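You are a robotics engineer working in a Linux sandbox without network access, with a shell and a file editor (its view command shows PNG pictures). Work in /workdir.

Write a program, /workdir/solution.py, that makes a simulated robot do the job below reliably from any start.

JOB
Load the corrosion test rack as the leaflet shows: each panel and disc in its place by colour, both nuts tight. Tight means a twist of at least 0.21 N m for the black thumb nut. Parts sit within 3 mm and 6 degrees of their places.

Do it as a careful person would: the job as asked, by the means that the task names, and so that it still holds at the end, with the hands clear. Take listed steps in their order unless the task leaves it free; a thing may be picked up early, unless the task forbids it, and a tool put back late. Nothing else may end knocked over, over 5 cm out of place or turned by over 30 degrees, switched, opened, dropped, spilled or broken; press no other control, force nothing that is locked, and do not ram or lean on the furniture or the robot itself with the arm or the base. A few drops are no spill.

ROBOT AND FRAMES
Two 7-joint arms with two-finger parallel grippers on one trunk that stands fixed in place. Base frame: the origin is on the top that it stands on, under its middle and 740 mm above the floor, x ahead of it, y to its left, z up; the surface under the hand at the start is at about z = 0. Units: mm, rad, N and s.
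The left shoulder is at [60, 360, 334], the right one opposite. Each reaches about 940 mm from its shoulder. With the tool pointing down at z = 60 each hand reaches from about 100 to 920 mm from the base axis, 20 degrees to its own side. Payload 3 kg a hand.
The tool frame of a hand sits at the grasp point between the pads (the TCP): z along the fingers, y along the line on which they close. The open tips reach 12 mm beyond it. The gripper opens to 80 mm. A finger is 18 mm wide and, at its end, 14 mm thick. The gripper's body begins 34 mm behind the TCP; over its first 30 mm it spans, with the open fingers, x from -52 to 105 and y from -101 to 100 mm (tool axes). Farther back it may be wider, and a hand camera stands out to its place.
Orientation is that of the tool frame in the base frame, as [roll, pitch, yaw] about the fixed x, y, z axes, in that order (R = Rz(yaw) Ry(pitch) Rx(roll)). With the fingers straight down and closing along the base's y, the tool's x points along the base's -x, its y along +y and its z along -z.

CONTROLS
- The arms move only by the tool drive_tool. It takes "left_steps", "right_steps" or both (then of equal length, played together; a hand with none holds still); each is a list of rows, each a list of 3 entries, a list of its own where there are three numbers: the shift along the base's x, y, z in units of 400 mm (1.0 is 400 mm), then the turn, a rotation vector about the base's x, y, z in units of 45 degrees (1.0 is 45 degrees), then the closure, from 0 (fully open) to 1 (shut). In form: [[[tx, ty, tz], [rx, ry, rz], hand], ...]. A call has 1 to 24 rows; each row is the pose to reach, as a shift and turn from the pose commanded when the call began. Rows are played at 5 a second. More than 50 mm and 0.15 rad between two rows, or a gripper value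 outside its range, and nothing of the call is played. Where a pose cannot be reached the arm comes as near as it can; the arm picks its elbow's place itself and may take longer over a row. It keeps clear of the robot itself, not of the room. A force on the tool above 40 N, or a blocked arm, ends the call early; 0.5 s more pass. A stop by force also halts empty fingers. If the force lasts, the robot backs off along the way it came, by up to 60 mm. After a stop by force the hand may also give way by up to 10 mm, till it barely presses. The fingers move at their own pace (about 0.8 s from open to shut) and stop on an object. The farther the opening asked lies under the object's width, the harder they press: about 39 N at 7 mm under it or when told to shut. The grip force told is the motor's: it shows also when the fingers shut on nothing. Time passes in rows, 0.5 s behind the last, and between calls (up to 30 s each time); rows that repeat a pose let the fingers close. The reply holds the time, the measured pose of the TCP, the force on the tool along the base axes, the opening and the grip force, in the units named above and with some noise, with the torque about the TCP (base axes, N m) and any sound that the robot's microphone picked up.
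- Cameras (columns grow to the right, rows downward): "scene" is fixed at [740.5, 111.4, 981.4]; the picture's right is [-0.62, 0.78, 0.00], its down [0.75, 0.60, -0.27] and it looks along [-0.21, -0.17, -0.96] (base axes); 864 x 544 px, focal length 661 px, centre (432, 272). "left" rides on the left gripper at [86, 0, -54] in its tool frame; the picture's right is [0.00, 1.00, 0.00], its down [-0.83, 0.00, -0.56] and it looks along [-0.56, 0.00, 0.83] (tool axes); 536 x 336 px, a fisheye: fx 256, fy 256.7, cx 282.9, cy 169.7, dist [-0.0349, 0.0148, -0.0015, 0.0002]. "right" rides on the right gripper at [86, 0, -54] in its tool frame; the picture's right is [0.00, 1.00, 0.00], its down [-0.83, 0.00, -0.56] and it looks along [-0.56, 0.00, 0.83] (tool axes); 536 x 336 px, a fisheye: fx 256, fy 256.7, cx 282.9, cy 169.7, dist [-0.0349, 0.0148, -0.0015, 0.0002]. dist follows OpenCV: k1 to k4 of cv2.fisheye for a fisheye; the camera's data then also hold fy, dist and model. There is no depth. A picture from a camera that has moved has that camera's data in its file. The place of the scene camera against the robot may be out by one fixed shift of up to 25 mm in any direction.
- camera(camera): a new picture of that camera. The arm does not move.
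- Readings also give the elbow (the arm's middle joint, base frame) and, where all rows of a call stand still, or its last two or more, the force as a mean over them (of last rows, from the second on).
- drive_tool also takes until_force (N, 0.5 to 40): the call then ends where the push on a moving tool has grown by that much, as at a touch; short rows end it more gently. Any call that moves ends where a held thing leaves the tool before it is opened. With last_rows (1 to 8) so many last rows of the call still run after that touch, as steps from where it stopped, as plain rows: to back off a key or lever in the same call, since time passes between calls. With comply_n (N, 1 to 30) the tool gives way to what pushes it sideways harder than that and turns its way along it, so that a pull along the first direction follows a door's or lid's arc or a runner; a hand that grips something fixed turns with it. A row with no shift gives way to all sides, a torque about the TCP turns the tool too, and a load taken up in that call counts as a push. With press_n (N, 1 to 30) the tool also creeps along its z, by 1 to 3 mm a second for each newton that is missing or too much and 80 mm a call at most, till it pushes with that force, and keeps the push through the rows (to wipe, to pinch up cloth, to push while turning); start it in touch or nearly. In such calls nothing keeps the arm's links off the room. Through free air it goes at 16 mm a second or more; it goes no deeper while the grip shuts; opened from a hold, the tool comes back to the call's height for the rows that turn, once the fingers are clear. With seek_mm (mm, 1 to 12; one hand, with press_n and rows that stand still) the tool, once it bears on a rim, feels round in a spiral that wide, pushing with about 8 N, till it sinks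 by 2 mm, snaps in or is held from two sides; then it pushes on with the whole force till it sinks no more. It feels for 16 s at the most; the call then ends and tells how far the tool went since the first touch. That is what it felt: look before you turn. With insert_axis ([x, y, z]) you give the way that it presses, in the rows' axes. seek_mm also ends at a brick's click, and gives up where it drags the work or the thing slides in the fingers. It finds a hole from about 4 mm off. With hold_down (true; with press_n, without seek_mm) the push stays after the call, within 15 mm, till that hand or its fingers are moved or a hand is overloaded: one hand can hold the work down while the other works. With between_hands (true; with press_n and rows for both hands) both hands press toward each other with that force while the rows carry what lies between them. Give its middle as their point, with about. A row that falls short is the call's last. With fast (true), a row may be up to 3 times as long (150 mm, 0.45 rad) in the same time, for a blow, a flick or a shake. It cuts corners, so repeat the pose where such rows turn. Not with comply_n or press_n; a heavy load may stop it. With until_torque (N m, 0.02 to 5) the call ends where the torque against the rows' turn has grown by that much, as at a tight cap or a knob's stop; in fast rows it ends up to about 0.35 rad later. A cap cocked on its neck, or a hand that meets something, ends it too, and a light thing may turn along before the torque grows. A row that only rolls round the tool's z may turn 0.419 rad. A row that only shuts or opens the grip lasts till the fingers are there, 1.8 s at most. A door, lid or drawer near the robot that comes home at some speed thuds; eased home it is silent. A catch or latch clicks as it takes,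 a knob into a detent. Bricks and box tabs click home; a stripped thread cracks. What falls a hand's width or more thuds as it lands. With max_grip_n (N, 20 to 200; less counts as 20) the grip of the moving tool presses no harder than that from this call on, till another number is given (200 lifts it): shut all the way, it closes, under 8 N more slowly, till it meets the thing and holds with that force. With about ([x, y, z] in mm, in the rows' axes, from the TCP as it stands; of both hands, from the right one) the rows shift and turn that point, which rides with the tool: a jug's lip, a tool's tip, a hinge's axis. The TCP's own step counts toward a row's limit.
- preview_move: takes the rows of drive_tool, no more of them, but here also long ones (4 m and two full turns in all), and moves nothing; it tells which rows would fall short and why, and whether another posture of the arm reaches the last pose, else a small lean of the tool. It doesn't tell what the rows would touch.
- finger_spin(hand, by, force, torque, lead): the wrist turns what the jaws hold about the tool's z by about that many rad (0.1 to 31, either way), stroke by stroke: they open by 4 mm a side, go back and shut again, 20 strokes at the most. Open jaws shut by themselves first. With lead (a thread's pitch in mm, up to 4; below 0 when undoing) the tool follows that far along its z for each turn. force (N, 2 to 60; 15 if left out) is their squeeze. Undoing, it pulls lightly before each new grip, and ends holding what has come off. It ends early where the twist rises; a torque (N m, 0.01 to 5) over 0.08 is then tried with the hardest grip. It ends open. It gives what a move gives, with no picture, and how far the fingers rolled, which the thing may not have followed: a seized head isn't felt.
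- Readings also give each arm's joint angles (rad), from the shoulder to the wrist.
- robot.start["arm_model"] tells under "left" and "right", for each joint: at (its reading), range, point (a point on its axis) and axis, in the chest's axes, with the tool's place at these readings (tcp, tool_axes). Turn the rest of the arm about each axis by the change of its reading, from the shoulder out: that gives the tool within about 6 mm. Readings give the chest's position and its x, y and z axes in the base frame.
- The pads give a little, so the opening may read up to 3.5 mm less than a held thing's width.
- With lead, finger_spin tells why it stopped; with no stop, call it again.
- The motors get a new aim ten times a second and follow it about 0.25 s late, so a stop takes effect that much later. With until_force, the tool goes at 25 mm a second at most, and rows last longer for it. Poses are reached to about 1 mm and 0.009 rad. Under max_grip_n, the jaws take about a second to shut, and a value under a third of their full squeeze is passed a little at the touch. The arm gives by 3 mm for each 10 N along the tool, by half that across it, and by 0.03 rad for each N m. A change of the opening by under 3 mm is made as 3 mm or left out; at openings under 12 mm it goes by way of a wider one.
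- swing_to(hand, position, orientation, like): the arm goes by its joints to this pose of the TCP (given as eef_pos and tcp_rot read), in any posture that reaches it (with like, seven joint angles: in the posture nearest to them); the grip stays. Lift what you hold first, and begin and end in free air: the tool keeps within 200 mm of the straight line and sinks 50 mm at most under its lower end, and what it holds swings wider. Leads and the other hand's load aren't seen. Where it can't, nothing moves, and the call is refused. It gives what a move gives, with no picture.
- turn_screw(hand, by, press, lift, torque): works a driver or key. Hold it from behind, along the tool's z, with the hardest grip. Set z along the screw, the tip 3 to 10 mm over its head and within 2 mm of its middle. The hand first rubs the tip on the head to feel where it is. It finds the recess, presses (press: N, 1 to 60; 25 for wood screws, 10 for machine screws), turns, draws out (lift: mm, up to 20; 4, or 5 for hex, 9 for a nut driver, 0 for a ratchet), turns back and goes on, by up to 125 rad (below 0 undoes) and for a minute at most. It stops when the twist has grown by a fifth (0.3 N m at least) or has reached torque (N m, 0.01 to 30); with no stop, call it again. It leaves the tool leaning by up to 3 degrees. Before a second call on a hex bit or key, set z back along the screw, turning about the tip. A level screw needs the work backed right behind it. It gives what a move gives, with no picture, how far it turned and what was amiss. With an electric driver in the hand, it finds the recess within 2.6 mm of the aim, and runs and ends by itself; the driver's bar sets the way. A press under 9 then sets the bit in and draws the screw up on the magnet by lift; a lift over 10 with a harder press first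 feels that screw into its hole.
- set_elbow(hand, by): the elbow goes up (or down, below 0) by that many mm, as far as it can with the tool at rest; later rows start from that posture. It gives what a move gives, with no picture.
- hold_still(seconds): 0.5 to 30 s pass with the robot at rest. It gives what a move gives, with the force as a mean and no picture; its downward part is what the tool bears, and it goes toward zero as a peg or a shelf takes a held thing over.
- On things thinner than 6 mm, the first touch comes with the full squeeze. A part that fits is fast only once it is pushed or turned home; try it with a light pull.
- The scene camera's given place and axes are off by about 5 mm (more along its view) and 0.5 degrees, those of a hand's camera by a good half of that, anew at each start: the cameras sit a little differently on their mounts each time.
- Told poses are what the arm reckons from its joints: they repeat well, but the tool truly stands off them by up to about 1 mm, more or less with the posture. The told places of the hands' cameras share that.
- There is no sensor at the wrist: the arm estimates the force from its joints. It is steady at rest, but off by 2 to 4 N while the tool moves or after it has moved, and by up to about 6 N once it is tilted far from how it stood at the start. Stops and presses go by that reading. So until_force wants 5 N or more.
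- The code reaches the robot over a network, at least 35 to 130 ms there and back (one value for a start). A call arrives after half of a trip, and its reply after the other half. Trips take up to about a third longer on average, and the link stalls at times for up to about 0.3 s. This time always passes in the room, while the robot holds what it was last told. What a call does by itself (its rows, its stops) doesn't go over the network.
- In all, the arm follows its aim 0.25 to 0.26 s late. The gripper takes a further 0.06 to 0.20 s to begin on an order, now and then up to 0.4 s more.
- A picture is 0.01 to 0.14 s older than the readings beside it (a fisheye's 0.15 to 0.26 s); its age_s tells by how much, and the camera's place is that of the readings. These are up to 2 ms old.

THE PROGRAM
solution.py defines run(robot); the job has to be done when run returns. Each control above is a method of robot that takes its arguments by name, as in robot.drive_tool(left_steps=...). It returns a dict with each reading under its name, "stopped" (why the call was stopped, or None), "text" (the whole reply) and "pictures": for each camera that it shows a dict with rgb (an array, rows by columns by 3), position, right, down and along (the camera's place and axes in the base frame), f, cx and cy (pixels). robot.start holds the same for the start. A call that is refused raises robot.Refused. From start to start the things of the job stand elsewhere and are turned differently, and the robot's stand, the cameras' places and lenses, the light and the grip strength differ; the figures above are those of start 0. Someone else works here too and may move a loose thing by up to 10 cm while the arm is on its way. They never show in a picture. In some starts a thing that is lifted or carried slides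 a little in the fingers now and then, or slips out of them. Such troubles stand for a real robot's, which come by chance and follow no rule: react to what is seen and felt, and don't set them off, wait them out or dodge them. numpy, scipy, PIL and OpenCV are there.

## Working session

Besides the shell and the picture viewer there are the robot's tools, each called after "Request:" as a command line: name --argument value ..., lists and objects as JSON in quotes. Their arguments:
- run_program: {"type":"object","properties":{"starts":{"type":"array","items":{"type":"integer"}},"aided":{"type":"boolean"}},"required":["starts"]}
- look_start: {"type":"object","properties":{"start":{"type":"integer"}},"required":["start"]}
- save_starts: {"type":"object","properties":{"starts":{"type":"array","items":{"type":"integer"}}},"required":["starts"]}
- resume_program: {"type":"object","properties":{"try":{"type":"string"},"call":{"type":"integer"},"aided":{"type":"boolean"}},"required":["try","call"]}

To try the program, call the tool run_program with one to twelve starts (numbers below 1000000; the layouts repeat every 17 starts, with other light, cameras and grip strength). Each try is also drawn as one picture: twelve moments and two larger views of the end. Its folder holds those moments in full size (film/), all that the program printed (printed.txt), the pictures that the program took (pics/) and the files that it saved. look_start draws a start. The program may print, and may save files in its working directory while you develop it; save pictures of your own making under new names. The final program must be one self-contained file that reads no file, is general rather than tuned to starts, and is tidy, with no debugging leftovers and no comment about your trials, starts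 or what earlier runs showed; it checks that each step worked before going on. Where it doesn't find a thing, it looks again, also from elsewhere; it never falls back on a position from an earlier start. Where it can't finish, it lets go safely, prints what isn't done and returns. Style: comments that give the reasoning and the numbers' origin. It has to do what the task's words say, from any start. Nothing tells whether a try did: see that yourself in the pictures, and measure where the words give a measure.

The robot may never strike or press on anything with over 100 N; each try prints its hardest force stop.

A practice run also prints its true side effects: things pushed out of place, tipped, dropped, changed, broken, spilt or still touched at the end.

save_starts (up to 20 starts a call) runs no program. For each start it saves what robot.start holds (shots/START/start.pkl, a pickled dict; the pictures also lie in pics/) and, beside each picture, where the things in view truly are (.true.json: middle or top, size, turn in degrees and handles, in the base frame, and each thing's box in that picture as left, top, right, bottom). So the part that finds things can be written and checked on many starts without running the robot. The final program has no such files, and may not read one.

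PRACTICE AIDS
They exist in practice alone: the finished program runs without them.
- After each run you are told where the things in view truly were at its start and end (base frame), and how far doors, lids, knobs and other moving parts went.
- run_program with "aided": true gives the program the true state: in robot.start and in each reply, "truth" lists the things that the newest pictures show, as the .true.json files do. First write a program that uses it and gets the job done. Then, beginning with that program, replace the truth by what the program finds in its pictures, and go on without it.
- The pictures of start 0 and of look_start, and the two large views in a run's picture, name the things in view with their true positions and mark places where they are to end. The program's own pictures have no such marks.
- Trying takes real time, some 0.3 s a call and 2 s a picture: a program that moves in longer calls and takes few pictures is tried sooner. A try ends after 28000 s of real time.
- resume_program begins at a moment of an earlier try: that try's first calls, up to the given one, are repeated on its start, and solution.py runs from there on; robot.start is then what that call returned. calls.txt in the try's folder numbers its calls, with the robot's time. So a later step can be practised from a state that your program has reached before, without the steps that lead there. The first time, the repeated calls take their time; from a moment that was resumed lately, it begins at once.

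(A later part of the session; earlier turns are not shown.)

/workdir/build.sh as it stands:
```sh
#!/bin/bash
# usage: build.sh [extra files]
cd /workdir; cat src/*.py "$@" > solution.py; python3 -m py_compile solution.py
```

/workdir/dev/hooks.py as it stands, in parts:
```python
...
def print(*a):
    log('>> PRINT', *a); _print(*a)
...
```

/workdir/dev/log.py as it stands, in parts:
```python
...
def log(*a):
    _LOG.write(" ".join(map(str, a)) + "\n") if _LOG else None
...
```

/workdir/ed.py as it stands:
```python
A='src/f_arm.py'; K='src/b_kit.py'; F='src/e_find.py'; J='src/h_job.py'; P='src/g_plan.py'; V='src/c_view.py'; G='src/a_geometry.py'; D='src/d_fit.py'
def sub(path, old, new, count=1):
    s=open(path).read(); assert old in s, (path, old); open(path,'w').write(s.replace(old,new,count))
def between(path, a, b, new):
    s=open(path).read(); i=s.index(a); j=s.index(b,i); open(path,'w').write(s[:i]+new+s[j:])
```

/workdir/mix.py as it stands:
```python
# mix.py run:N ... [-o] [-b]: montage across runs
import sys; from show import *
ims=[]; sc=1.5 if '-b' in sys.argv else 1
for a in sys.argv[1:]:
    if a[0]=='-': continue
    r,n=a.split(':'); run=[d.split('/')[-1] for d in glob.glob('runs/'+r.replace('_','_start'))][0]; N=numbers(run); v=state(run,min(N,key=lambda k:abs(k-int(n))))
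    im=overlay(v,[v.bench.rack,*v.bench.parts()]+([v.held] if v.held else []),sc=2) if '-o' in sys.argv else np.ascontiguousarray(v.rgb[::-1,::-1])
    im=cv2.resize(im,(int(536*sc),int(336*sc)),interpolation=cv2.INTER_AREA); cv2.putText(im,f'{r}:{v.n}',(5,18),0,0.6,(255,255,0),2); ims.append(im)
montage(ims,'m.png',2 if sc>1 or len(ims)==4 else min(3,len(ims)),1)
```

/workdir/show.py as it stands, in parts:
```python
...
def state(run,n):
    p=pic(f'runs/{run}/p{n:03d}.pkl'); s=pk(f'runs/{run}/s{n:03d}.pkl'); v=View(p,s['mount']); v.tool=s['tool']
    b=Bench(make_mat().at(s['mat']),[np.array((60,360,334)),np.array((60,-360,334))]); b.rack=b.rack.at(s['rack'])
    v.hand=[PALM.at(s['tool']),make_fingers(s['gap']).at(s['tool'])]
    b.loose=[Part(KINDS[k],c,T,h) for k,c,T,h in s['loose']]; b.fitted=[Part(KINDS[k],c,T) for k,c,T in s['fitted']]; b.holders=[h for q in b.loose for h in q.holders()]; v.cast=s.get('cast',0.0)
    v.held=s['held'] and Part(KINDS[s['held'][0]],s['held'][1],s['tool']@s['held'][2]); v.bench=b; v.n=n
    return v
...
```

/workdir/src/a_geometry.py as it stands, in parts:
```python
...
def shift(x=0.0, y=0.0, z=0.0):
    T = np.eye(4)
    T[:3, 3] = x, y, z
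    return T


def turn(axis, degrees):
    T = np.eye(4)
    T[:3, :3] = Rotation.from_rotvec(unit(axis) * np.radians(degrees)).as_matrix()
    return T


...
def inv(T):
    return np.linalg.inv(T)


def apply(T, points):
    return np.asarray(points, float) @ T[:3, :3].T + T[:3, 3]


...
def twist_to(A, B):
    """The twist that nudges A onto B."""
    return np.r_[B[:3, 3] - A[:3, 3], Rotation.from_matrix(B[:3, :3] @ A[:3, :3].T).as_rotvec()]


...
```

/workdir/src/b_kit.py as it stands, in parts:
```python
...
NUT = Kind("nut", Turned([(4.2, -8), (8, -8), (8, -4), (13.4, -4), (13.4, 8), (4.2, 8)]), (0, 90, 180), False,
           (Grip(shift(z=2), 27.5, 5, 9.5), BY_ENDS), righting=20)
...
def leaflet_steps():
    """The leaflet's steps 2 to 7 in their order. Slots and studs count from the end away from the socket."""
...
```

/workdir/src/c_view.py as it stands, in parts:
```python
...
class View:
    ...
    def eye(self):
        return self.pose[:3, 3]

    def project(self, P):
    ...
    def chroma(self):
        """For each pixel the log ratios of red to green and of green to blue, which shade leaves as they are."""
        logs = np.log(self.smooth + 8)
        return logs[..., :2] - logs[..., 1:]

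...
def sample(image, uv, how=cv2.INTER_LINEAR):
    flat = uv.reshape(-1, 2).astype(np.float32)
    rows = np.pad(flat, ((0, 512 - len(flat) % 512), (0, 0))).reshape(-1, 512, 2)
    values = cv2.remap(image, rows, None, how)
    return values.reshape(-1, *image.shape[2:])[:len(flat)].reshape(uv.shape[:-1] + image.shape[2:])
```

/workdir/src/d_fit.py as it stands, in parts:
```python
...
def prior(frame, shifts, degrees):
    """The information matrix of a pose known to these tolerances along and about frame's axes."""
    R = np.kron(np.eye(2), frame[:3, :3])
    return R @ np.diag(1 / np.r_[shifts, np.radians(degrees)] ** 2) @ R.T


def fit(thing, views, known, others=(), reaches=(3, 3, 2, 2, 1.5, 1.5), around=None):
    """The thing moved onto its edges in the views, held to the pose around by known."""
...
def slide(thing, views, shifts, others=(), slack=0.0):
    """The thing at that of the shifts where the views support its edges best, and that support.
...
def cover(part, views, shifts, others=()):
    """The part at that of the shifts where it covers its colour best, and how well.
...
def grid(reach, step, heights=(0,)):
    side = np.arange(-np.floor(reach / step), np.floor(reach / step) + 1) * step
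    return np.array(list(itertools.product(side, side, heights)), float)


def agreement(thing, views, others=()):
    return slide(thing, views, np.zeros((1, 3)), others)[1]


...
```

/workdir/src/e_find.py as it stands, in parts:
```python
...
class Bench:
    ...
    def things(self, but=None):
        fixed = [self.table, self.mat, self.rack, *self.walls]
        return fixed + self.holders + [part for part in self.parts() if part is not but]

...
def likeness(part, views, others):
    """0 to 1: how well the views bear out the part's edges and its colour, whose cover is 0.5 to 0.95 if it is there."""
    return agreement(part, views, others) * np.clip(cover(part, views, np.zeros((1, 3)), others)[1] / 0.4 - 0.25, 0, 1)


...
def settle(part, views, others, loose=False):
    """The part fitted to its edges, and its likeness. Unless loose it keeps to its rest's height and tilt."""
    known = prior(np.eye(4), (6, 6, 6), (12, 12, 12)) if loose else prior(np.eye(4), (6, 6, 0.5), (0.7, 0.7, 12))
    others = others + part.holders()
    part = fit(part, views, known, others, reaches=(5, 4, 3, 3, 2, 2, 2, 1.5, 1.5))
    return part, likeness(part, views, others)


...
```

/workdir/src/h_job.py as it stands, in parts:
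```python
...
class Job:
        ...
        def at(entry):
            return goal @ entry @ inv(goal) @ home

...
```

Request:
run_program --starts '[52,67,70,73,75,81]'

```text
start 52: the program ran to its end; ended at 1285 s after 553 calls; force stops 0; side effects: none; picture: runs/022_start52/film.png
truly, at the start (base frame, mm): steel disc middle [573.0, -199.0, 20.0], turned 135.0 degrees; nylon spacer middle [590.0, -350.0, 8.0], turned -154.0 degrees; copper disc middle [567.0, -298.0, 20.0], turned 135.0 degrees; nylon spacer middle [645.0, -47.0, 16.0], turned 153.0 degrees; brass disc middle [474.0, -205.0, 20.0], turned 135.0 degrees; nylon spacer middle [722.0, -305.0, 8.0], turned 141.0 degrees; steel disc middle [620.0, -245.0, 20.0], turned 135.0 degrees; nylon spacer middle [678.0, -2.0, 8.0], turned 56.0 degrees; copper disc middle [527.0, -152.0, 20.0], turned 135.0 degrees; nylon spacer middle [696.0, -59.0, 16.0], turned 111.0 degrees; brass disc middle [520.0, -252.0, 20.0], turned 135.0 degrees; nylon spacer middle [724.0, -181.0, 16.0], turned 132.0 degrees; red scribed panel middle [131.0, 131.0, 48.0], turned 135.0 degrees; white scribed panel middle [244.0, 124.0, 48.0], turned 135.0 degrees; blue scribed panel middle [191.0, 71.0, 48.0], turned 135.0 degrees; green scribed panel middle [184.0, 184.0, 48.0], turned 135.0 degrees
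truly, at the end (base frame, mm): steel disc middle [483.0, -59.0, 40.0], turned 178.0 degrees; nylon spacer middle [424.0, 0.0, 51.0], turned -148.0 degrees; copper disc middle [424.0, 0.0, 40.0], turned -161.0 degrees; nylon spacer middle [424.0, 0.0, 93.0], turned -141.0 degrees; brass disc middle [425.0, 0.0, 82.0], turned -170.0 degrees; nylon spacer middle [483.0, -59.0, 51.0], turned -160.0 degrees; steel disc middle [424.0, -1.0, 61.0], turned -146.0 degrees; nylon spacer middle [483.0, -59.0, 93.0], turned 129.0 degrees; copper disc middle [483.0, -59.0, 82.0], turned 133.0 degrees; nylon spacer middle [424.0, 0.0, 72.0], turned 173.0 degrees; brass disc middle [483.0, -58.0, 61.0], turned 177.0 degrees; nylon spacer middle [483.0, -58.0, 72.0], turned -174.0 degrees; red scribed panel middle [421.0, -123.0, 69.0], turned 135.0 degrees; white scribed panel middle [376.0, -78.0, 69.0], turned 135.0 degrees; blue scribed panel middle [330.0, -33.0, 69.0], turned 135.0 degrees; green scribed panel middle [285.0, 12.0, 69.0], turned 135.0 degrees

start 67: the program ran to its end; ended at 729 s after 367 calls; force stops 0; side effects: none; picture: runs/022_start67/film.png
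truly, at the start (base frame, mm): steel disc middle [609.0, -234.0, 20.0], turned 135.0 degrees; nylon spacer middle [654.0, -148.0, 16.0], turned -14.0 degrees; copper disc middle [602.0, -334.0, 20.0], turned 135.0 degrees; nylon spacer middle [412.0, -241.0, 9.0], turned -51.0 degrees; brass disc middle [509.0, -240.0, 20.0], turned 135.0 degrees; nylon spacer middle [693.0, -65.0, 16.0], turned 123.0 degrees; steel disc middle [655.0, -281.0, 20.0], turned 135.0 degrees; nylon spacer middle [713.0, -154.0, 16.0], turned 137.0 degrees; copper disc middle [562.0, -187.0, 20.0], turned 135.0 degrees; nylon spacer middle [625.0, -40.0, 16.0], turned 22.0 degrees; brass disc middle [556.0, -287.0, 20.0], turned 135.0 degrees; nylon spacer middle [787.0, -319.0, 8.0], turned -92.0 degrees; red scribed panel middle [166.0, 95.0, 48.0], turned 135.0 degrees; white scribed panel middle [279.0, 88.0, 48.0], turned 135.0 degrees; blue scribed panel middle [226.0, 35.0, 48.0], turned 135.0 degrees; green scribed panel middle [219.0, 148.0, 48.0], turned 135.0 degrees
truly, at the end (base frame, mm): steel disc middle [609.0, -234.0, 20.0], turned 135.0 degrees; nylon spacer middle [654.0, -148.0, 16.0], turned -14.0 degrees; copper disc middle [602.0, -334.0, 20.0], turned 135.0 degrees; nylon spacer middle [527.0, 74.0, 17.0], turned 0.0 degrees; brass disc middle [509.0, -240.0, 20.0], turned 135.0 degrees; nylon spacer middle [693.0, -65.0, 16.0], turned 123.0 degrees; steel disc middle [655.0, -281.0, 20.0], turned 135.0 degrees; nylon spacer middle [713.0, -154.0, 16.0], turned 137.0 degrees; copper disc middle [562.0, -187.0, 20.0], turned 135.0 degrees; nylon spacer middle [625.0, -40.0, 16.0], turned 22.0 degrees; brass disc middle [556.0, -287.0, 20.0], turned 135.0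 degrees; nylon spacer middle [787.0, -319.0, 8.0], turned -92.0 degrees; red scribed panel middle [456.0, -160.0, 69.0], turned 135.0 degrees; white scribed panel middle [412.0, -115.0, 69.0], turned 135.0 degrees; blue scribed panel middle [366.0, -69.0, 69.0], turned 135.0 degrees; green scribed panel middle [320.0, -24.0, 69.0], turned 135.0 degrees
Trying again: the green panel in slot 4 isn't home.
Trying again: the fingers met something above the green panel.
Stopped: no green panel is to be found. Not done: green panel in slot 4, steel disc on stud 1, copper disc on stud 2, white spacer on stud 1, white spacer on stud 2, brass disc on stud 1, steel disc on stud 2, white spacer on stud 1, white spacer on stud 2, copper disc on stud 1, brass disc on stud 2, white spacer on stud 1, white spacer on stud 2, black nut on stud 1, black nut on stud 2, tube in the socket, funnel on the tube.

start 70: the program ran to its end; ended at 684 s after 329 calls; force stops 0; side effects: none; picture: runs/022_start70/film.png
truly, at the start (base frame, mm): steel disc middle [573.0, -199.0, 20.0], turned 135.0 degrees; nylon spacer middle [736.0, -334.0, 8.0], turned 82.0 degrees; copper disc middle [567.0, -298.0, 20.0], turned 135.0 degrees; nylon spacer middle [586.0, -117.0, 16.0], turned -54.0 degrees; brass disc middle [474.0, -205.0, 20.0], turned 135.0 degrees; nylon spacer middle [742.0, -264.0, 8.0], turned -141.0 degrees; steel disc middle [620.0, -245.0, 20.0], turned 135.0 degrees; nylon spacer middle [721.0, -87.0, 16.0], turned -78.0 degrees; copper disc middle [527.0, -152.0, 20.0], turned 135.0 degrees; nylon spacer middle [654.0, -1.0, 16.0], turned -155.0 degrees; brass disc middle [520.0, -252.0, 20.0], turned 135.0 degrees; nylon spacer middle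 [736.0, -204.0, 8.0], turned 49.0 degrees; red scribed panel middle [131.0, 131.0, 48.0], turned 135.0 degrees; white scribed panel middle [244.0, 124.0, 48.0], turned 135.0 degrees; blue scribed panel middle [191.0, 71.0, 48.0], turned 135.0 degrees; green scribed panel middle [184.0, 184.0, 48.0], turned 135.0 degrees
truly, at the end (base frame, mm): steel disc middle [573.0, -199.0, 20.0], turned 135.0 degrees; nylon spacer middle [736.0, -334.0, 8.0], turned 82.0 degrees; copper disc middle [567.0, -298.0, 20.0], turned 135.0 degrees; nylon spacer middle [586.0, -117.0, 16.0], turned -54.0 degrees; brass disc middle [474.0, -205.0, 20.0], turned 135.0 degrees; nylon spacer middle [742.0, -264.0, 8.0], turned -141.0 degrees; steel disc middle [620.0, -245.0, 20.0], turned 135.0 degrees; nylon spacer middle [721.0, -87.0, 16.0], turned -78.0 degrees; copper disc middle [527.0, -152.0, 20.0], turned 135.0 degrees; nylon spacer middle [654.0, -1.0, 16.0], turned -155.0 degrees; brass disc middle [520.0, -252.0, 20.0], turned 135.0 degrees; nylon spacer middle [736.0, -204.0, 8.0], turned 49.0 degrees; red scribed panel middle [422.0, -124.0, 69.0], turned 135.0 degrees; white scribed panel middle [377.0, -79.0, 69.0], turned 135.0 degrees; blue scribed panel middle [331.0, -34.0, 69.0], turned 135.0 degrees; green scribed panel middle [184.0, 184.0, 48.0], turned 135.0 degrees
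Trying again: the blue panel in slot 3 isn't home.
Trying again: the blue panel slipped out of the fingers.
Trying again: the fingers met something above the blue panel.
Trying again: the fingers met something above the blue panel.
Stopped: no blue panel is to be found. Not done: blue panel in slot 3, green panel in slot 4, steel disc on stud 1, copper disc on stud 2, white spacer on stud 1, white spacer on stud 2, brass disc on stud 1, steel disc on stud 2, white spacer on stud 1, white spacer on stud 2, copper disc on stud 1, brass disc on stud 2, white spacer on stud 1, white spacer on stud 2, black nut on stud 1, black nut on stud 2, tube in the socket, funnel on the tube.

start 73: the program ran to its end; ended at 611 s after 291 calls; force stops 0; side effects: none; picture: runs/022_start73/film.png
truly, at the start (base frame, mm): steel disc middle [573.0, -199.0, 20.0], turned 135.0 degrees; nylon spacer middle [727.0, -109.0, 16.0], turned -85.0 degrees; copper disc middle [567.0, -298.0, 20.0], turned 135.0 degrees; nylon spacer middle [450.0, -263.0, 8.0], turned 101.0 degrees; brass disc middle [474.0, -205.0, 20.0], turned 135.0 degrees; nylon spacer middle [736.0, -232.0, 8.0], turned -8.0 degrees; steel disc middle [620.0, -245.0, 20.0], turned 135.0 degrees; nylon spacer middle [619.0, 30.0, 16.0], turned -102.0 degrees; copper disc middle [527.0, -152.0, 20.0], turned 135.0 degrees; nylon spacer middle [701.0, -369.0, 8.0], turned -158.0 degrees; brass disc middle [520.0, -252.0, 20.0], turned 135.0 degrees; nylon spacer middle [653.0, -113.0, 16.0], turned -129.0 degrees; red scribed panel middle [131.0, 131.0, 48.0], turned 135.0 degrees; white scribed panel middle [244.0, 124.0, 48.0], turned 135.0 degrees; blue scribed panel middle [191.0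, 71.0, 48.0], turned 135.0 degrees; green scribed panel middle [184.0, 184.0, 48.0], turned 135.0 degrees
truly, at the end (base frame, mm): steel disc middle [573.0, -199.0, 20.0], turned 135.0 degrees; nylon spacer middle [727.0, -109.0, 16.0], turned -85.0 degrees; copper disc middle [567.0, -298.0, 20.0], turned 135.0 degrees; nylon spacer middle [450.0, -263.0, 8.0], turned 101.0 degrees; brass disc middle [474.0, -205.0, 20.0], turned 135.0 degrees; nylon spacer middle [736.0, -232.0, 8.0], turned -8.0 degrees; steel disc middle [620.0, -245.0, 20.0], turned 135.0 degrees; nylon spacer middle [619.0, 30.0, 16.0], turned -102.0 degrees; copper disc middle [527.0, -152.0, 20.0], turned 135.0 degrees; nylon spacer middle [701.0, -369.0, 8.0], turned -158.0 degrees; brass disc middle [520.0, -252.0, 20.0], turned 135.0 degrees; nylon spacer middle [653.0, -113.0, 16.0], turned -129.0 degrees; red scribed panel middle [421.0, -125.0, 69.0], turned 135.0 degrees; white scribed panel middle [376.0, -80.0, 69.0], turned 135.0 degrees; blue scribed panel middle [331.0, -35.0, 69.0], turned 135.0 degrees; green scribed panel middle [184.0, 184.0, 48.0], turned 135.0 degrees
Trying again: the blue panel in slot 3 isn't home.
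Trying again: the fingers met something above the blue panel.
Stopped: no blue panel is to be found. Not done: blue panel in slot 3, green panel in slot 4, steel disc on stud 1, copper disc on stud 2, white spacer on stud 1, white spacer on stud 2, brass disc on stud 1, steel disc on stud 2, white spacer on stud 1, white spacer on stud 2, copper disc on stud 1, brass disc on stud 2, white spacer on stud 1, white spacer on stud 2, black nut on stud 1, black nut on stud 2, tube in the socket, funnel on the tube.

start 75: the program ran to its end; ended at 626 s after 289 calls; force stops 0; side effects: none; picture: runs/022_start75/film.png
truly, at the start (base frame, mm): steel disc middle [573.0, -199.0, 20.0], turned 135.0 degrees; nylon spacer middle [746.0, -73.0, 8.0], turned -136.0 degrees; copper disc middle [567.0, -298.0, 20.0], turned 135.0 degrees; nylon spacer middle [723.0, -217.0, 8.0], turned -169.0 degrees; brass disc middle [474.0, -205.0, 20.0], turned 135.0 degrees; nylon spacer middle [615.0, -324.0, 8.0], turned -21.0 degrees; steel disc middle [620.0, -245.0, 20.0], turned 135.0 degrees; nylon spacer middle [703.0, -57.0, 16.0], turned -24.0 degrees; copper disc middle [527.0, -152.0, 20.0], turned 135.0 degrees; nylon spacer middle [644.0, -101.0, 16.0], turned -81.0 degrees; brass disc middle [520.0, -252.0, 20.0], turned 135.0 degrees; nylon spacer middle [679.0, -3.0, 9.0], turned -35.0 degrees; red scribed panel middle [131.0, 131.0, 48.0], turned 135.0 degrees; white scribed panel middle [244.0, 124.0, 48.0], turned 135.0 degrees; blue scribed panel middle [191.0, 71.0, 48.0], turned 135.0 degrees; green scribed panel middle [184.0, 184.0, 48.0], turned 135.0 degrees
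truly, at the end (base frame, mm): steel disc middle [573.0, -199.0, 20.0], turned 135.0 degrees; nylon spacer middle [746.0, -73.0, 8.0], turned -136.0 degrees; copper disc middle [567.0, -298.0, 20.0], turned 135.0 degrees; nylon spacer middle [723.0, -217.0, 8.0], turned -169.0 degrees; brass disc middle [474.0, -205.0, 20.0], turned 135.0 degrees; nylon spacer middle [615.0, -324.0, 8.0], turned -21.0 degrees; steel disc middle [620.0, -245.0, 20.0], turned 135.0 degrees; nylon spacer middle [703.0, -57.0, 16.0], turned -24.0 degrees; copper disc middle [527.0, -152.0, 20.0], turned 135.0 degrees; nylon spacer middle [644.0, -101.0, 16.0], turned -81.0 degrees; brass disc middle [520.0, -252.0, 20.0], turned 135.0 degrees; nylon spacer middle [679.0, -3.0, 9.0], turned -35.0 degrees; red scribed panel middle [422.0, -125.0, 69.0], turned 135.0 degrees; white scribed panel middle [376.0, -79.0, 69.0], turned 135.0 degrees; blue scribed panel middle [331.0, -34.0, 69.0], turned 135.0 degrees; green scribed panel middle [184.0, 184.0, 48.0], turned 135.0 degrees
Trying again: the blue panel in slot 3 isn't home.
Trying again: the fingers met something above the blue panel.
Stopped: no blue panel is to be found. Not done: blue panel in slot 3, green panel in slot 4, steel disc on stud 1, copper disc on stud 2, white spacer on stud 1, white spacer on stud 2, brass disc on stud 1, steel disc on stud 2, white spacer on stud 1, white spacer on stud 2, copper disc on stud 1, brass disc on stud 2, white spacer on stud 1, white spacer on stud 2, black nut on stud 1, black nut on stud 2, tube in the socket, funnel on the tube.

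start 81: the program ran to its end; ended at 1354 s after 677 calls; force stops 0; side effects: none; picture: runs/022_start81/film.png
truly, at the start (base frame, mm): steel disc middle [465.0, -246.0, 20.0], turned 90.0 degrees; nylon spacer middle [356.0, -130.0, 16.0], turned 93.0 degrees; copper disc middle [390.0, -312.0, 20.0], turned 90.0 degrees; nylon spacer middle [447.0, -452.0, 8.0], turned 76.0 degrees; brass disc middle [390.0, -180.0, 20.0], turned 90.0 degrees; nylon spacer middle [569.0, -159.0, 16.0], turned 92.0 degrees; steel disc middle [465.0, -312.0, 20.0], turned 90.0 degrees; nylon spacer middle [545.0, -408.0, 8.0], turned 34.0 degrees; copper disc middle [465.0, -180.0, 20.0], turned 90.0 degrees; nylon spacer middle [648.0, -189.0, 16.0], turned 159.0 degrees; brass disc middle [390.0, -246.0, 20.0], turned 90.0 degrees; nylon spacer middle [553.0, -276.0, 16.0], turned 50.0 degrees; red scribed panel middle [385.0, 300.0, 48.0], turned 90.0 degrees; white scribed panel middle [460.0, 215.0, 48.0], turned 90.0 degrees; blue scribed panel middle [385.0, 215.0, 48.0], turned 90.0 degrees; green scribed panel middle [460.0, 300.0, 48.0], turned 90.0 degrees
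truly, at the end (base frame, mm): steel disc middle [499.0, -2.0, 62.0], turned 159.0 degrees; nylon spacer middle [498.0, -2.0, 93.0], turned 69.0 degrees; copper disc middle [499.0, -2.0, 41.0], turned -177.0 degrees; nylon spacer middle [499.0, -2.0, 51.0], turned 153.0 degrees; brass disc middle [499.0, -2.0, 83.0], turned 172.0 degrees; nylon spacer middle [499.0, -85.0, 93.0], turned 104.0 degrees; steel disc middle [498.0, -85.0, 40.0], turned 150.0 degrees; copper disc middle [499.0, -85.0, 82.0], turned 122.0 degrees; nylon spacer middle [499.0, -2.0, 72.0], turned -111.0 degrees; brass disc middle [499.0, -85.0, 61.0], turned 111.0 degrees; red scribed panel middle [409.0, -86.0, 69.0], turned 90.0 degrees; white scribed panel middle [409.0, -22.0, 69.0], turned 90.0 degrees; blue scribed panel middle [409.0, 42.0, 69.0], turned 90.0 degrees; green scribed panel middle [410.0, 107.0, 69.0], turned 90.0 degrees; collector tube middle [670.0, 432.0, 15.0], turned 179.0 degrees; fog funnel middle [633.0, 204.0, 46.0], turned -43.0 degrees
Trying again: the white spacer on stud 2 isn't home.
Trying again: the black nut was no longer where it had been.
Trying again: the black nut was no longer where it had been.
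Trying again: the black nut was no longer where it had been.
Trying again: the black nut was no longer where it had been.
Trying again: the black nut was no longer where it had been.
Trying again: the black nut was no longer where it had been.
Trying again: the black nut was no longer where it had been.
Trying again: the black nut was no longer where it had been.
Trying again: the black nut was no longer where it had been.
Trying again: the black nut was no longer where it had been.
Trying again: the black nut was no longer where it had been.
Trying again: the black nut was no longer where it had been.
Stopped: the black nut on stud 2 failed time and again. Not done: black nut on stud 2, tube in the socket, funnel on the tube.
```

```bash
cd /workdir; for s in 67 70 73 75; do echo == $s; grep '^>> \(SEATED\|PRINT\|sight\|LOWER\)' runs/022_start$s/log.txt | cut -c4-170 | sed 's/z\[[-0.]* [-0.]* -\?1.00\]//g' | head -14; done
```

```text
== 67
sight [3.5 1.4 27.0] z[-0.13 -0.01 -0.99] h-90.6 agree 0.79 0.79 0.60 True rack [426.8 -53.4 0.0]  h45.2 
LOWER red panel in slot 1 True
SEATED red panel in slot 1 2 [-1.23 -1.93  2.13] [-0.15 -0.14  0.11] 0.48 0.41 True
sight [0.2 0.2 26.5]  h-89.3 agree 0.73 0.74 0.63 True rack [427.8 -53.7 0.0]  h44.8 
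LOWER white panel in slot 2 True
SEATED white panel in slot 2 2 [-0.8  -2.24  1.44] [-0.45  0.2   0.27] 0.57 0.45 True
sight [-0.4 1.0 27.6]  h-90.4 agree 0.76 0.75 0.58 True rack [426.9 -53.7 0.0]  h44.9 
LOWER blue panel in slot 3 True
SEATED blue panel in slot 3 2 [-1.69 -1.82  1.21] [-0.52  0.46  0.54] 0.45 0.40 True
sight [0.0 1.1 26.8] z[0.00 -0.01 -1.00] h-90.3 agree 0.78 0.78 0.61 True rack [427.8 -53.2 0.0]  h44.9 
LOWER green panel in slot 4 True
SEATED green panel in slot 4 2 [-1.27 -2.37  2.53] [1.1  1.07 1.91] 0.53 0.47 False
PRINT Trying again: the green panel in slot 4 isn't home.
PRINT Trying again: the fingers met something above the green panel.
== 70
sight [0.4 -0.6 27.1]  h-89.0 agree 0.79 0.81 0.61 True rack [393.6 -16.9 0.0]  h44.7 
LOWER red panel in slot 1 True
SEATED red panel in slot 1 2 [-1.71 -1.85  0.79] [-0.57 -0.24 -0.33] 0.49 0.43 True
sight [0.2 -0.2 26.6] z[-0.01 -0.00 -1.00] h-89.9 agree 0.76 0.76 0.59 True rack [393.4 -16.1 0.0]  h45.0 
LOWER white panel in slot 2 True
SEATED white panel in slot 2 2 [-1.51 -1.54  1.07] [-0.4   0.2   0.05] 0.56 0.54 True
sight [0.1 -0.1 26.6]  h-90.1 agree 0.70 0.72 0.57 True rack [393.4 -16.7 0.0]  h45.0 
LOWER blue panel in slot 3 True
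SEATED blue panel in slot 3 2 [-1.85 -2.25  2.93] [-0.16 -0.44  0.35] 0.50 0.48 False
PRINT Trying again: the blue panel in slot 3 isn't home.
PRINT Trying again: the blue panel slipped out of the fingers.
SEATED blue panel in slot 3 2 [-1.13 -2.12  2.64] [1.49 0.56 1.41] 0.56 0.50 False
PRINT Trying again: the fingers met something above the blue panel.
SEATED blue panel in slot 3 2 [-1.03 -2.12  2.66] [1.59 0.46 1.55] 0.55 0.51 False
== 73
sight [0.1 -0.1 26.7] z[-0.00 -0.01 -1.00] h-90.2 agree 0.71 0.74 0.61 True rack [391.7 -17.5 0.0]  h44.9 
LOWER red panel in slot 1 True
SEATED red panel in slot 1 2 [-0.36 -1.7  -0.65] [1.92 1.25 1.79] 0.52 0.43 True
sight [-0.3 -0.6 26.8]  h-89.6 agree 0.67 0.67 0.59 True rack [391.6 -17.5 0.0]  h44.8 
LOWER white panel in slot 2 True
SEATED white panel in slot 2 2 [-1.7  -1.47  0.27] [-0.24  0.55  0.27] 0.52 0.48 True
sight [0.0 -0.0 26.1]  h-90.4 agree 0.66 0.66 0.58 True rack [391.1 -18.8 0.0]  h44.7 
LOWER blue panel in slot 3 True
SEATED blue panel in slot 3 2 [-1.07 -2.5   2.26] [1.26 0.48 1.32] 0.55 0.49 False
PRINT Trying again: the blue panel in slot 3 isn't home.
PRINT Trying again: the fingers met something above the blue panel.
SEATED blue panel in slot 3 2 [-1.02 -2.33  1.56] [1.26 1.32 1.65] 0.49 0.46 True
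PRINT Stopped: no blue panel is to be found. Not done: blue panel in slot 3, green panel in slot 4, steel disc on stud 1, copper disc on stud 2, white spacer on stud 1
== 75
sight [-0.2 0.1 26.6]  h-89.6 agree 0.74 0.75 0.63 True rack [392.8 -17.4 0.0]  h44.8 
LOWER red panel in slot 1 True
SEATED red panel in slot 1 2 [-1.47 -1.6  -0.11] [-0.02  0.48  0.8 ] 0.44 0.39 True
sight [0.2 0.6 26.6]  h-90.5 agree 0.74 0.74 0.60 True rack [392.6 -17.3 0.0]  h44.6 
LOWER white panel in slot 2 True
SEATED white panel in slot 2 2 [-1.37 -1.9   0.93] [-0.58  0.4  -0.03] 0.53 0.46 True
sight [0.1 0.4 26.3] z[-0.01 -0.00 -1.00] h-89.5 agree 0.71 0.71 0.61 True rack [392.2 -17.6 0.0]  h44.6 
LOWER blue panel in slot 3 True
SEATED blue panel in slot 3 2 [-0.93 -2.46  2.27] [1.35 0.14 1.17] 0.56 0.46 False
PRINT Trying again: the blue panel in slot 3 isn't home.
PRINT Trying again: the fingers met something above the blue panel.
SEATED blue panel in slot 3 2 [-1.21 -2.36  2.37] [1.2  0.6  1.16] 0.54 0.48 False
PRINT Stopped: no blue panel is to be found. Not done: blue panel in slot 3, green panel in slot 4, steel disc on stud 1, copper disc on stud 2, white spacer on stud 1
```

```bash
cd /workdir; L=runs/022_start73/log.txt; awk '/LOWER blue panel/{f=1} f' $L | sed 's/T[-0-9.]* //' | cut -c1-190 | head -36; python3 - <<'EOF'
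import re
L=open('/workdir/runs/022_start73/log.txt').read().split('\n')
k=[i for i,l in enumerate(L) if 'SEATED blue' in l][0]
print([l for l in L[k-8:k] if 'camera' in l])
EOF
```

```text
>> LOWER blue panel in slot 3 True
#175 t398 drive r n1  p[323.7, -39.5, 95.6] F[2.4, 0.3, -1.2] q[0.0, 0.2, 0.6, 2.6, -1.8, 0.1, 0.1] gap10.9/0  
#176 t399 drive r n2  p[323.7, -39.5, 95.6] F[2.3, 0.3, -1.3] q[0.0, 0.2, 0.6, 2.6, -1.8, 0.1, 0.1] gap10.9/0  
#177 t400 drive r n4  p[312.4, -50.6, 137.4] F[1.5, 0.4, -0.9] q[0.0, -0.0, 0.6, 2.8, -1.1, -0.1, -0.6] gap10.9/0  
#179 t405 drive r n18  p[329.5, -34.4, 157.2] F[0.2, -0.1, -1.1] q[0.8, -0.0, 0.1, 2.6, 0.0, 0.6, 0.1] gap10.9/0  
#180 camera right
#182 t410 drive r n21  p[332.2, -34.2, 156.6] F[-0.7, 1.0, -0.6] q[0.8, -0.0, 0.1, 2.7, -0.2, 0.5, -1.6] gap10.9/0  
#183 camera right
>> SEATED blue panel in slot 3 2 [-1.07 -2.5   2.26] [1.26 0.48 1.32] 0.55 0.49 False
>> PRINTrying again: the blue panel in slot 3 isn't home.
#185 t415 drive r n21  p[329.2, -36.0, 158.9] F[1.2, -0.8, 0.0] q[0.7, -0.0, 0.2, 2.6, 0.0, 0.7, 0.1] gap10.9/0  
#186 camera right
#188 t420 drive r n21  p[331.8, -36.7, 158.8] F[1.3, 0.1, -0.4] q[0.7, -0.1, 0.2, 2.7, -0.2, 0.5, -1.6] gap10.9/0  
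#189 camera right
>> recognise blue panel [330.7 -35.2 71.9] z[-0.23 -0.27 0.94] h45.5 -> [327.7 -35.4 71.9] z[-0.24 -0.27 0.93] h44.7 0.61
#191 t423 drive r n7  p[321.5, -42.9, 141.8] F[2.2, -0.8, 0.3] q[0.5, -0.0, 0.4, 2.9, 0.0, -0.1, -1.5] gap17.0/0  
#192 t424 drive r n2  p[321.0, -43.1, 120.3] F[0.6, 0.1, 2.0] q[0.7, 0.1, 0.3, 2.9, 0.2, -0.2, -1.7] gap17.0/0  
#193 t425 drive r n5 until_force=9 p[321.3, -43.2, 120.2] F[0.9, 0.1, -1.0] q[0.7, 0.1, 0.3, 2.9, 0.2, -0.2, -1.7] gap17.0/0 stopped in row 2: TOUCH 
#194 t426 drive r n3  p[321.0, -43.2, 165.3] F[0.8, -1.7, -0.2] q[0.8, -0.1, 0.0, 2.9, -0.0, -0.0, -1.5] gap17.0/0  
>> pick raised the fingers met something above the blue panel
>> PRINTrying again: the fingers met something above the blue panel.
#196 t430 drive r n18  p[330.0, -33.7, 156.9] F[0.6, -2.4, -0.2] q[0.6, -0.0, 0.2, 2.6, 0.0, 0.6, 0.1] gap17.0/0  
#197 camera right
#199 t435 drive r n21  p[333.3, -34.1, 156.4] F[0.4, -0.6, -0.9] q[0.7, -0.0, 0.2, 2.7, -0.1, 0.5, -1.6] gap17.0/0  
#200 camera right
>> SEATED blue panel in slot 3 2 [-1.02 -2.33  1.56] [1.26 1.32 1.65] 0.49 0.46 True
#202 t440 drive r n21  p[262.4, -90.1, 243.2] F[1.9, 0.8, 1.1] q[0.6, -0.5, 0.4, 2.8, 0.2, 0.9, 0.0] gap17.0/0  
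#203 camera right
#205 t446 drive r n24  p[401.7, -78.0, 243.1] F[1.5, -0.9, -0.7] q[0.7, -0.2, 0.0, 2.5, -0.1, 0.8, -1.8] gap17.0/0  
#206 camera right
>> find blue panel 4s 
#208 t454 drive r n19  p[697.7, -318.8, 284.3] F[0.1, -0.7, -0.5] q[0.3, 0.5, -0.3, 1.6, -0.1, 1.4, -0.7] gap17.0/0  
#209 camera right
#211 t457 drive r n9  p[571.8, -191.0, 284.6] F[0.8, 0.0, -1.4] q[0.5, 0.2, -0.2, 2.0, -0.1, 1.3, -0.4] gap17.0/0  
#212 camera right
#214 t459 drive r n9  p[444.5, -63.5, 284.1] F[0.1, -0.6, -0.4] q[0.7, 0.0, -0.0, 2.1, -0.0, 1.3, -0.1] gap17.0/0  
['#180 camera right', '#183 camera right']
```

```bash
cd /workdir; L=runs/022_start81/log.txt; grep '^>>' $L | grep -n "black nut\|isn't home\|SEATED white spacer on stud 2\|white tube" | cut -c1-200 | sed 's/z\[[-0.]* [-0.]* -\?1.00\]//g' | head -36
```

```text
13:>> find white tube 21s 0.70 [670, 431, 15] t90; 0.42 [670, 417, 45] t0
14:>> find white tube 1s 0.69 [669, 431, 15] t90
16:>> inspect white tube [670.2 430.6 14.7] z[0.03 1.00 0.01] h88.9 -> white tube [669.5 430.7 14.8] z[0.03 1.00 0.01] h89.0
22:>> find black nut 12s 0.77 [622, -73, 17] t0; 0.62 [684, 104, 9] t180; 0.42 [497, 93, 34] t0; 0.35 [477, -307, 21] t90; 0.31 [453, -237, 21] t90; 0.30 [449, -309, 21] t90
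23:>> find black nut 1s 0.76 [622, -73, 16] t0
24:>> inspect black nut [621.7 -72.8 17.2]  h-0.0 -> black nut [621.7 -73.4 16.2]  h-0.1
25:>> find black nut 1s 0.71 [684, 104, 8] t0
26:>> inspect black nut [683.6 104.2 8.7]  h180.0 -> black nut [683.7 103.8 8.2]  h-0.1
67:>> SEATED white spacer on stud 2 1 [-0.09 -1.02  0.98] [ 0.63  0.86 -0.  ] 0.76 0.76 True
87:>> SEATED white spacer on stud 2 1 [ 0.24 -0.52 37.02] [1.66 0.95 0.  ] 0.00 0.67 False
88:>> SEATED white spacer on stud 2 3 [ 0.32 -0.39 36.67] [ 1.49  1.65 -0.01] 0.00 0.70 False
89:>> PRINT Trying again: the white spacer on stud 2 isn't home.
94:>> SEATED white spacer on stud 2 1 [ 0.38 -0.79  0.93] [0.42 0.56 0.  ] 0.75 0.75 True
114:>> SEATED white spacer on stud 2 1 [-0.64 -0.49  0.56] [ 1.42  1.26 -0.  ] 0.70 0.70 True
115:>> recognise black nut [683.7 103.8 8.2]  h-15.1 -> [684.4 104.2 8.2] z[0.01 -0.00 1.00] h-14.0 0.72
116:>> PICKED 0s black nut [683.7 103.8 8.2]  h-0.1 left stage None held [0.6 -0.0 7.6]  h180.0
118:>> LOWER black nut on stud 1 True
124:>> SEATED black nut on stud 1 1 [-0.06 -0.51  0.75] [-0.18  0.07  0.  ] 0.68 0.69 True
125:>> recognise raised the black nut was no longer where it had been
126:>> pick raised the black nut was no longer where it had been
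127:>> PRINT Trying again: the black nut was no longer where it had been.
128:>> find black nut 4s 0.75 [622, -73, 16] t0; 0.55 [499, 93, 34] t0
129:>> find black nut 1s 0.76 [622, -73, 16] t0
130:>> inspect black nut [621.5 -73.3 15.8]  h0.0 -> black nut [621.9 -73.4 16.2]  h0.4
131:>> recognise raised the black nut was no longer where it had been
132:>> pick raised the black nut was no longer where it had been
133:>> PRINT Trying again: the black nut was no longer where it had been.
134:>> find black nut 4s 0.75 [621, -73, 16] t0; 0.55 [499, 93, 34] t0
135:>> find black nut 1s 0.76 [622, -73, 16] t0
136:>> inspect black nut [621.4 -73.3 15.8]  h0.0 -> black nut [621.6 -73.3 15.9]  h-1.0
137:>> recognise raised the black nut was no longer where it had been
138:>> pick raised the black nut was no longer where it had been
139:>> PRINT Trying again: the black nut was no longer where it had been.
140:>> find black nut 4s 0.76 [622, -73, 16] t0; 0.54 [499, 93, 34] t0
141:>> find black nut 1s 0.75 [622, -73, 16] t0
142:>> inspect black nut [621.6 -73.2 15.7]  h-0.2 -> black nut [621.8 -73.2 16.2]  h-0.0
```

```bash
cd /workdir; L=runs/022_start81/log.txt; grep -B2 "recognise raised" $L | grep camera | head -3; grep -B14 "SEATED white spacer on stud 2 1 \[ 0.24" $L | sed 's/q\[[^]]*\]//' | cut -c1-210; n=$(grep -B2 "recognise raised" $L | grep camera | head -1 | sed 's/#\([0-9]*\).*/\1/'); m=$(grep -B1 "SEATED white spacer on stud 2 1 \[ 0.24" $L | head -1| sed 's/#\([0-9]*\).*/\1/'); python3 mix.py 022_73:180 022_73:183 022_81:$n 022_81:$m -o -b
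```

```text
#509 camera right
#525 camera right
#540 camera right
#354 t662 drive r n5 until_force=9 p[647.0, -190.1, 22.5] F[1.3, -2.1, 1.9] T0.15  gap34.1/0  
#355 t663 drive r n1 max_grip_n=200.0 p[647.0, -190.1, 22.6] F[1.2, -2.0, 2.3] T0.15  gap19.4/26  
#356 t664 drive r n4  p[647.7, -189.4, 52.2] F[0.6, -0.1, 0.5] T-0.11  gap19.4/26  
>> PICKED 0s white spacer [647.4 -188.1 16.0] z[-0.00 -0.00 1.00] h-4.6 right stage None held [-0.7 -0.0 6.6] z[0.00 0.00 -1.00] h179.8
#358 t669 drive r n17  p[499.2, -2.5, 146.9] F[0.9, 0.1, 1.1] T0.3  gap19.4/26  
#359 camera right
>> sight [-2.6 -0.2 7.8] z[-0.00 0.00 -1.00] h179.8 agree 0.62 0.63 0.61 True rack [465.0 9.9 0.0] z[0.00 0.00 1.00] h0.3 
#360 t670 drive r n2  p[501.1, -3.9, 140.4] F[1.1, 0.4, 1.4] T0.23  gap19.4/26  
#361 t672 drive r n12 until_force=9 p[500.6, -3.1, 115.3] F[-1.0, -0.5, 1.8] T0.2  gap19.2/26 stopped in row 7: TOUCH 
>> LOWER white spacer on stud 2 True
#362 t674 drive r n1  p[501.5, -3.8, 115.2] F[0.2, -0.1, 1.2] T0.12  gap27.2/0  
#363 t675 drive r n2  p[501.5, -3.8, 115.2] F[0.2, -0.1, 1.3] T0.12  gap27.2/0  
#364 t676 drive r n4  p[500.8, -3.6, 160.0] F[1.5, 0.5, 0.2] T0.02  gap27.2/0  
#365 camera right
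>> SEATED white spacer on stud 2 1 [ 0.24 -0.52 37.02] [1.66 0.95 0.  ] 0.00 0.67 False
```

View /workdir/v/m.png

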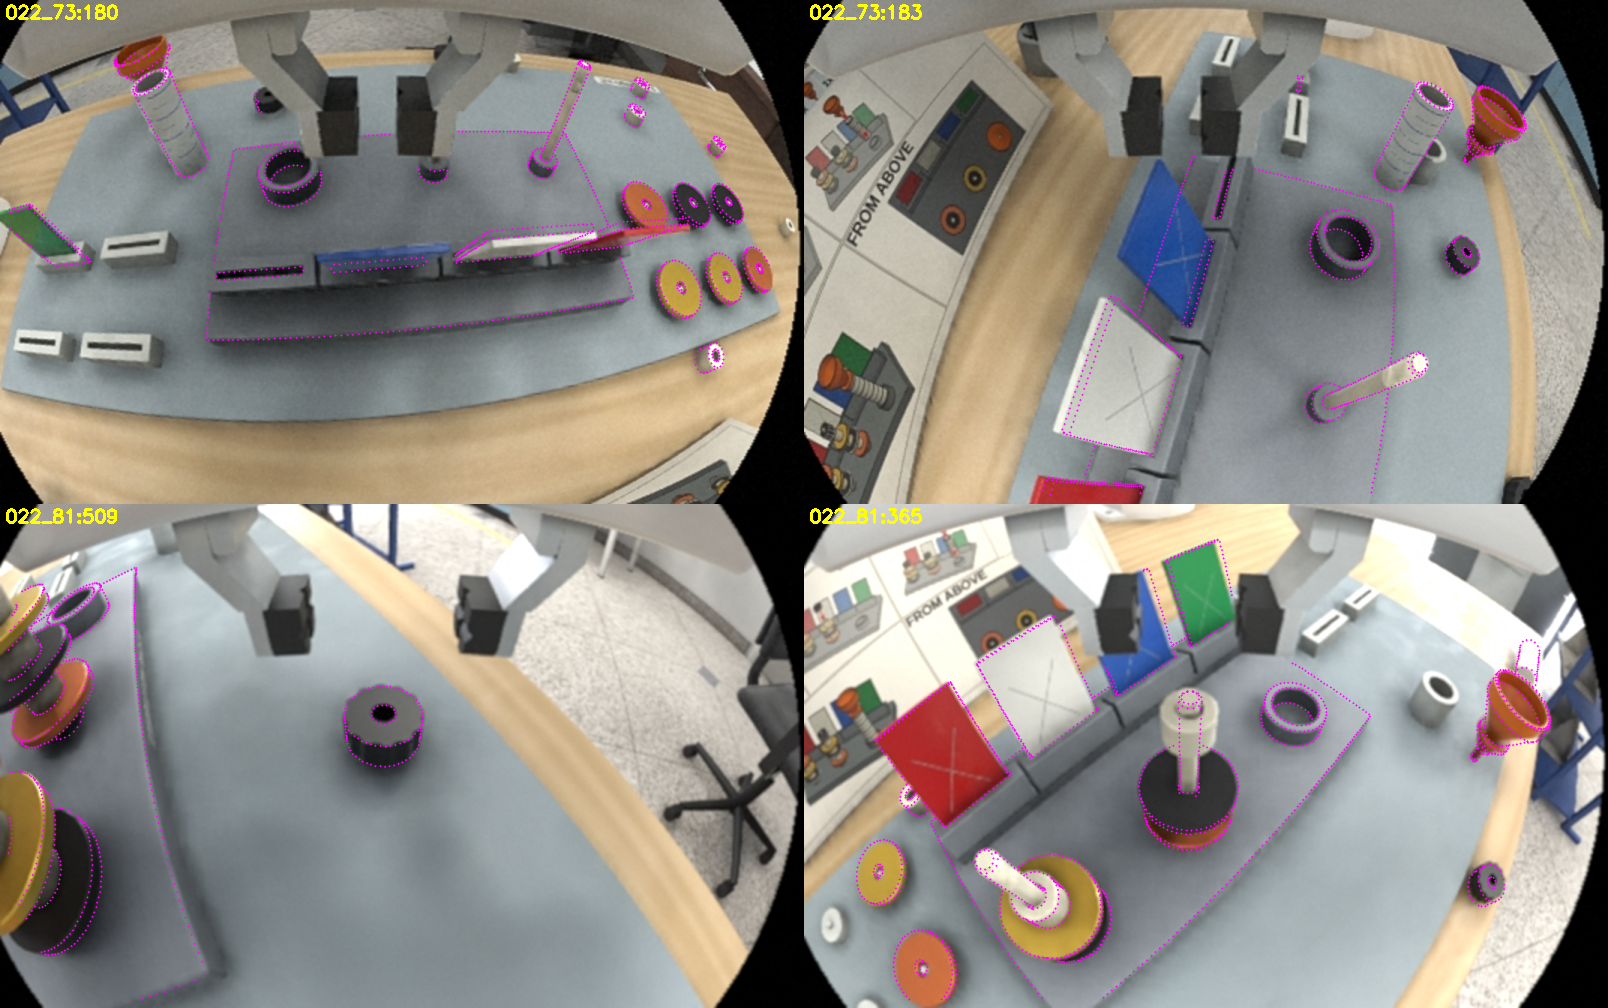

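```bash
cd /workdir; cat > t12.py <<'EOF'
from show import *
v=state('022_start81',509); b=v.bench
nut=[p for p in b.loose if p.kind is NUT][0]; o=b.things(nut)
print('agree',agreement(nut,[v],o),'cover',cover(nut,[v],np.zeros((1,3)),o)[1])
green=np.ascontiguousarray(v.rgb[...,1]); light=np.log((v.smooth[...,1]+8)/(cv2.medianBlur(green,121)+8.0)); ch=v.chroma()-v.cast
for P in (apply(nut.pose,[[9,0,8],[-9,0,8],[0,9,8]]),apply(nut.pose,[[22,0,-8],[-22,0,-8],[0,22,-8],[0,-22,-8]])):
    uv=v.project(P); print(sample(light,uv).round(2),sample(ch,uv).round(2).tolist())
print('empty',[round(agreement(settle(slide(nut.at(shift(x,y)@nut.pose),[v],grid(7,1),o)[0],[v],o)[0],[v],o),2) for x,y in ((40,0),(0,40),(-40,0),(0,-40),(30,30),(20,0))])
# resting pose of the panels, fitted in many pictures
import re
for run in ('022_start73','022_start75','022_start67','022_start81','020_start0'):
    L=open(f'runs/{run}/log.txt').read().split('\n')
    for i,l in enumerate(L):
        if l.startswith('>> SEATED') and 'panel' in l and ' 2 [' in l:
            ns=[int(x[1:].split()[0]) for x in L[i-7:i] if 'camera' in x][-2:]
            if len(ns)<2: continue
            vs=[state(run,n) for n in ns]; b=vs[0].bench; seat=[s for s in leaflet_steps() if s.name in l][0]
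            part=seat.part.at(b.rack.pose@seat.part.pose@shift(-2.3)@turn(Y,-4)); o=[b.rack]
            seen=fit(slide(part,vs,grid(1,1),o)[0],vs,prior(np.eye(4),(1,1,1.5),(2,2,2)),o); d=twist_to(np.eye(4),inv(part.pose)@seen.pose)
            print(run[4:],seat.name[:5],d[:3].round(1),np.degrees(d[3:]).round(1),round(likeness(seen,vs,o),2),end=' | ')
    print()
EOF
./build.sh; python3 t12.py
```

```text
agree 0.6854638882646898 cover 0.24888963057526237
[-0.31 -0.37 -0.36] [[0.05999999865889549, 0.03999999910593033], [0.07000000029802322, 0.019999999552965164], [0.05000000074505806, 0.03999999910593033]]
[-0.1  -0.12 -0.36 -0.15] [[-0.0, 0.0], [-0.0, -0.009999999776482582], [0.05999999865889549, 0.029999999329447746], [-0.009999999776482582, -0.009999999776482582]]
empty [np.float64(0.11), np.float64(0.12), np.float64(0.09), np.float64(0.07), np.float64(0.07), np.float64(0.15)]
start73 red p [ 1.3 -1.1 -0.3] [-1.3 -0.8  0.5] 0.67 | start73 white [ 0.1 -1.3  0.6] [-0.2  0.8  0. ] 0.75 | start73 blue  [ 1.3 -0.7  0.2] [-0.2  0.6  0.7] 0.65 | start73 blue  [ 0.6 -0.9  0.8] [-0.3  0.5  0.8] 0.63 | 
start75 red p [ 1.2 -1.3  0.1] [-1.3 -0.8  0.6] 0.68 | start75 white [ 0.2 -0.5  1.1] [0.1 1.1 0.2] 0.76 | start75 blue  [ 0.1 -0.7  0.5] [-0.3  0.6  0.5] 0.66 | start75 blue  [ 0.5 -0.6  0.7] [-0.2  0.5  0.5] 0.66 | 
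start67 red p [ 0.8 -0.4  1.5] [-0.4  0.5  0.6] 0.68 | start67 white [ 0.1 -0.6  1.9] [0.2 1.  0.5] 0.78 | start67 blue  [ 0.9 -0.6  1.1] [-0.1  1.1  0.7] 0.66 | start67 green [ 0.2 -0.5  1.3] [-0.2  0.7  0.8] 0.65 | start67 green [0.6 0.3 1.5] [-0.1  1.   0.7] 0.65 | 
start81 red p [-1.1  0.1 -0.2] [0.5 0.7 0.8] 0.76 | start81 white [-0.1 -0.2  0.8] [-0.3 -0.5  0.4] 0.73 | start81 blue  [-0.4 -0.  -0.1] [ 0.5 -0.1 -0.8] 0.73 | start81 green [-0.6 -0.5  0.1] [ 0.1  0.7 -0.1] 0.68 | 
start0 red p [ 1.6 -0.3  0.1] [-0.2 -1.2  0.5] 0.76 | start0 white [0.2 0.8 1. ] [-0.2  0.8  0. ] 0.71 | start0 blue  [-0.2  0.3  0.8] [ 0.1  0.5 -0.4] 0.77 | start0 green [-0.1 -0.1  0.1] [0.  0.3 0.2] 0.71 | start0 red p [-0.1 -0.4 -0.2] [ 0.1  0.7 -0.3] 0.79 | start0 white [-0.1 -0.1  0.5] [-0.3  1.1 -0. ] 0.72 | start0 blue  [ 0.3 -0.4  0.3] [ 0.   0.6 -0.5] 0.72 | start0 green [ 0.4 -0.1 -0.1] [-0.1  0.4  0.4] 0.64 | 
```

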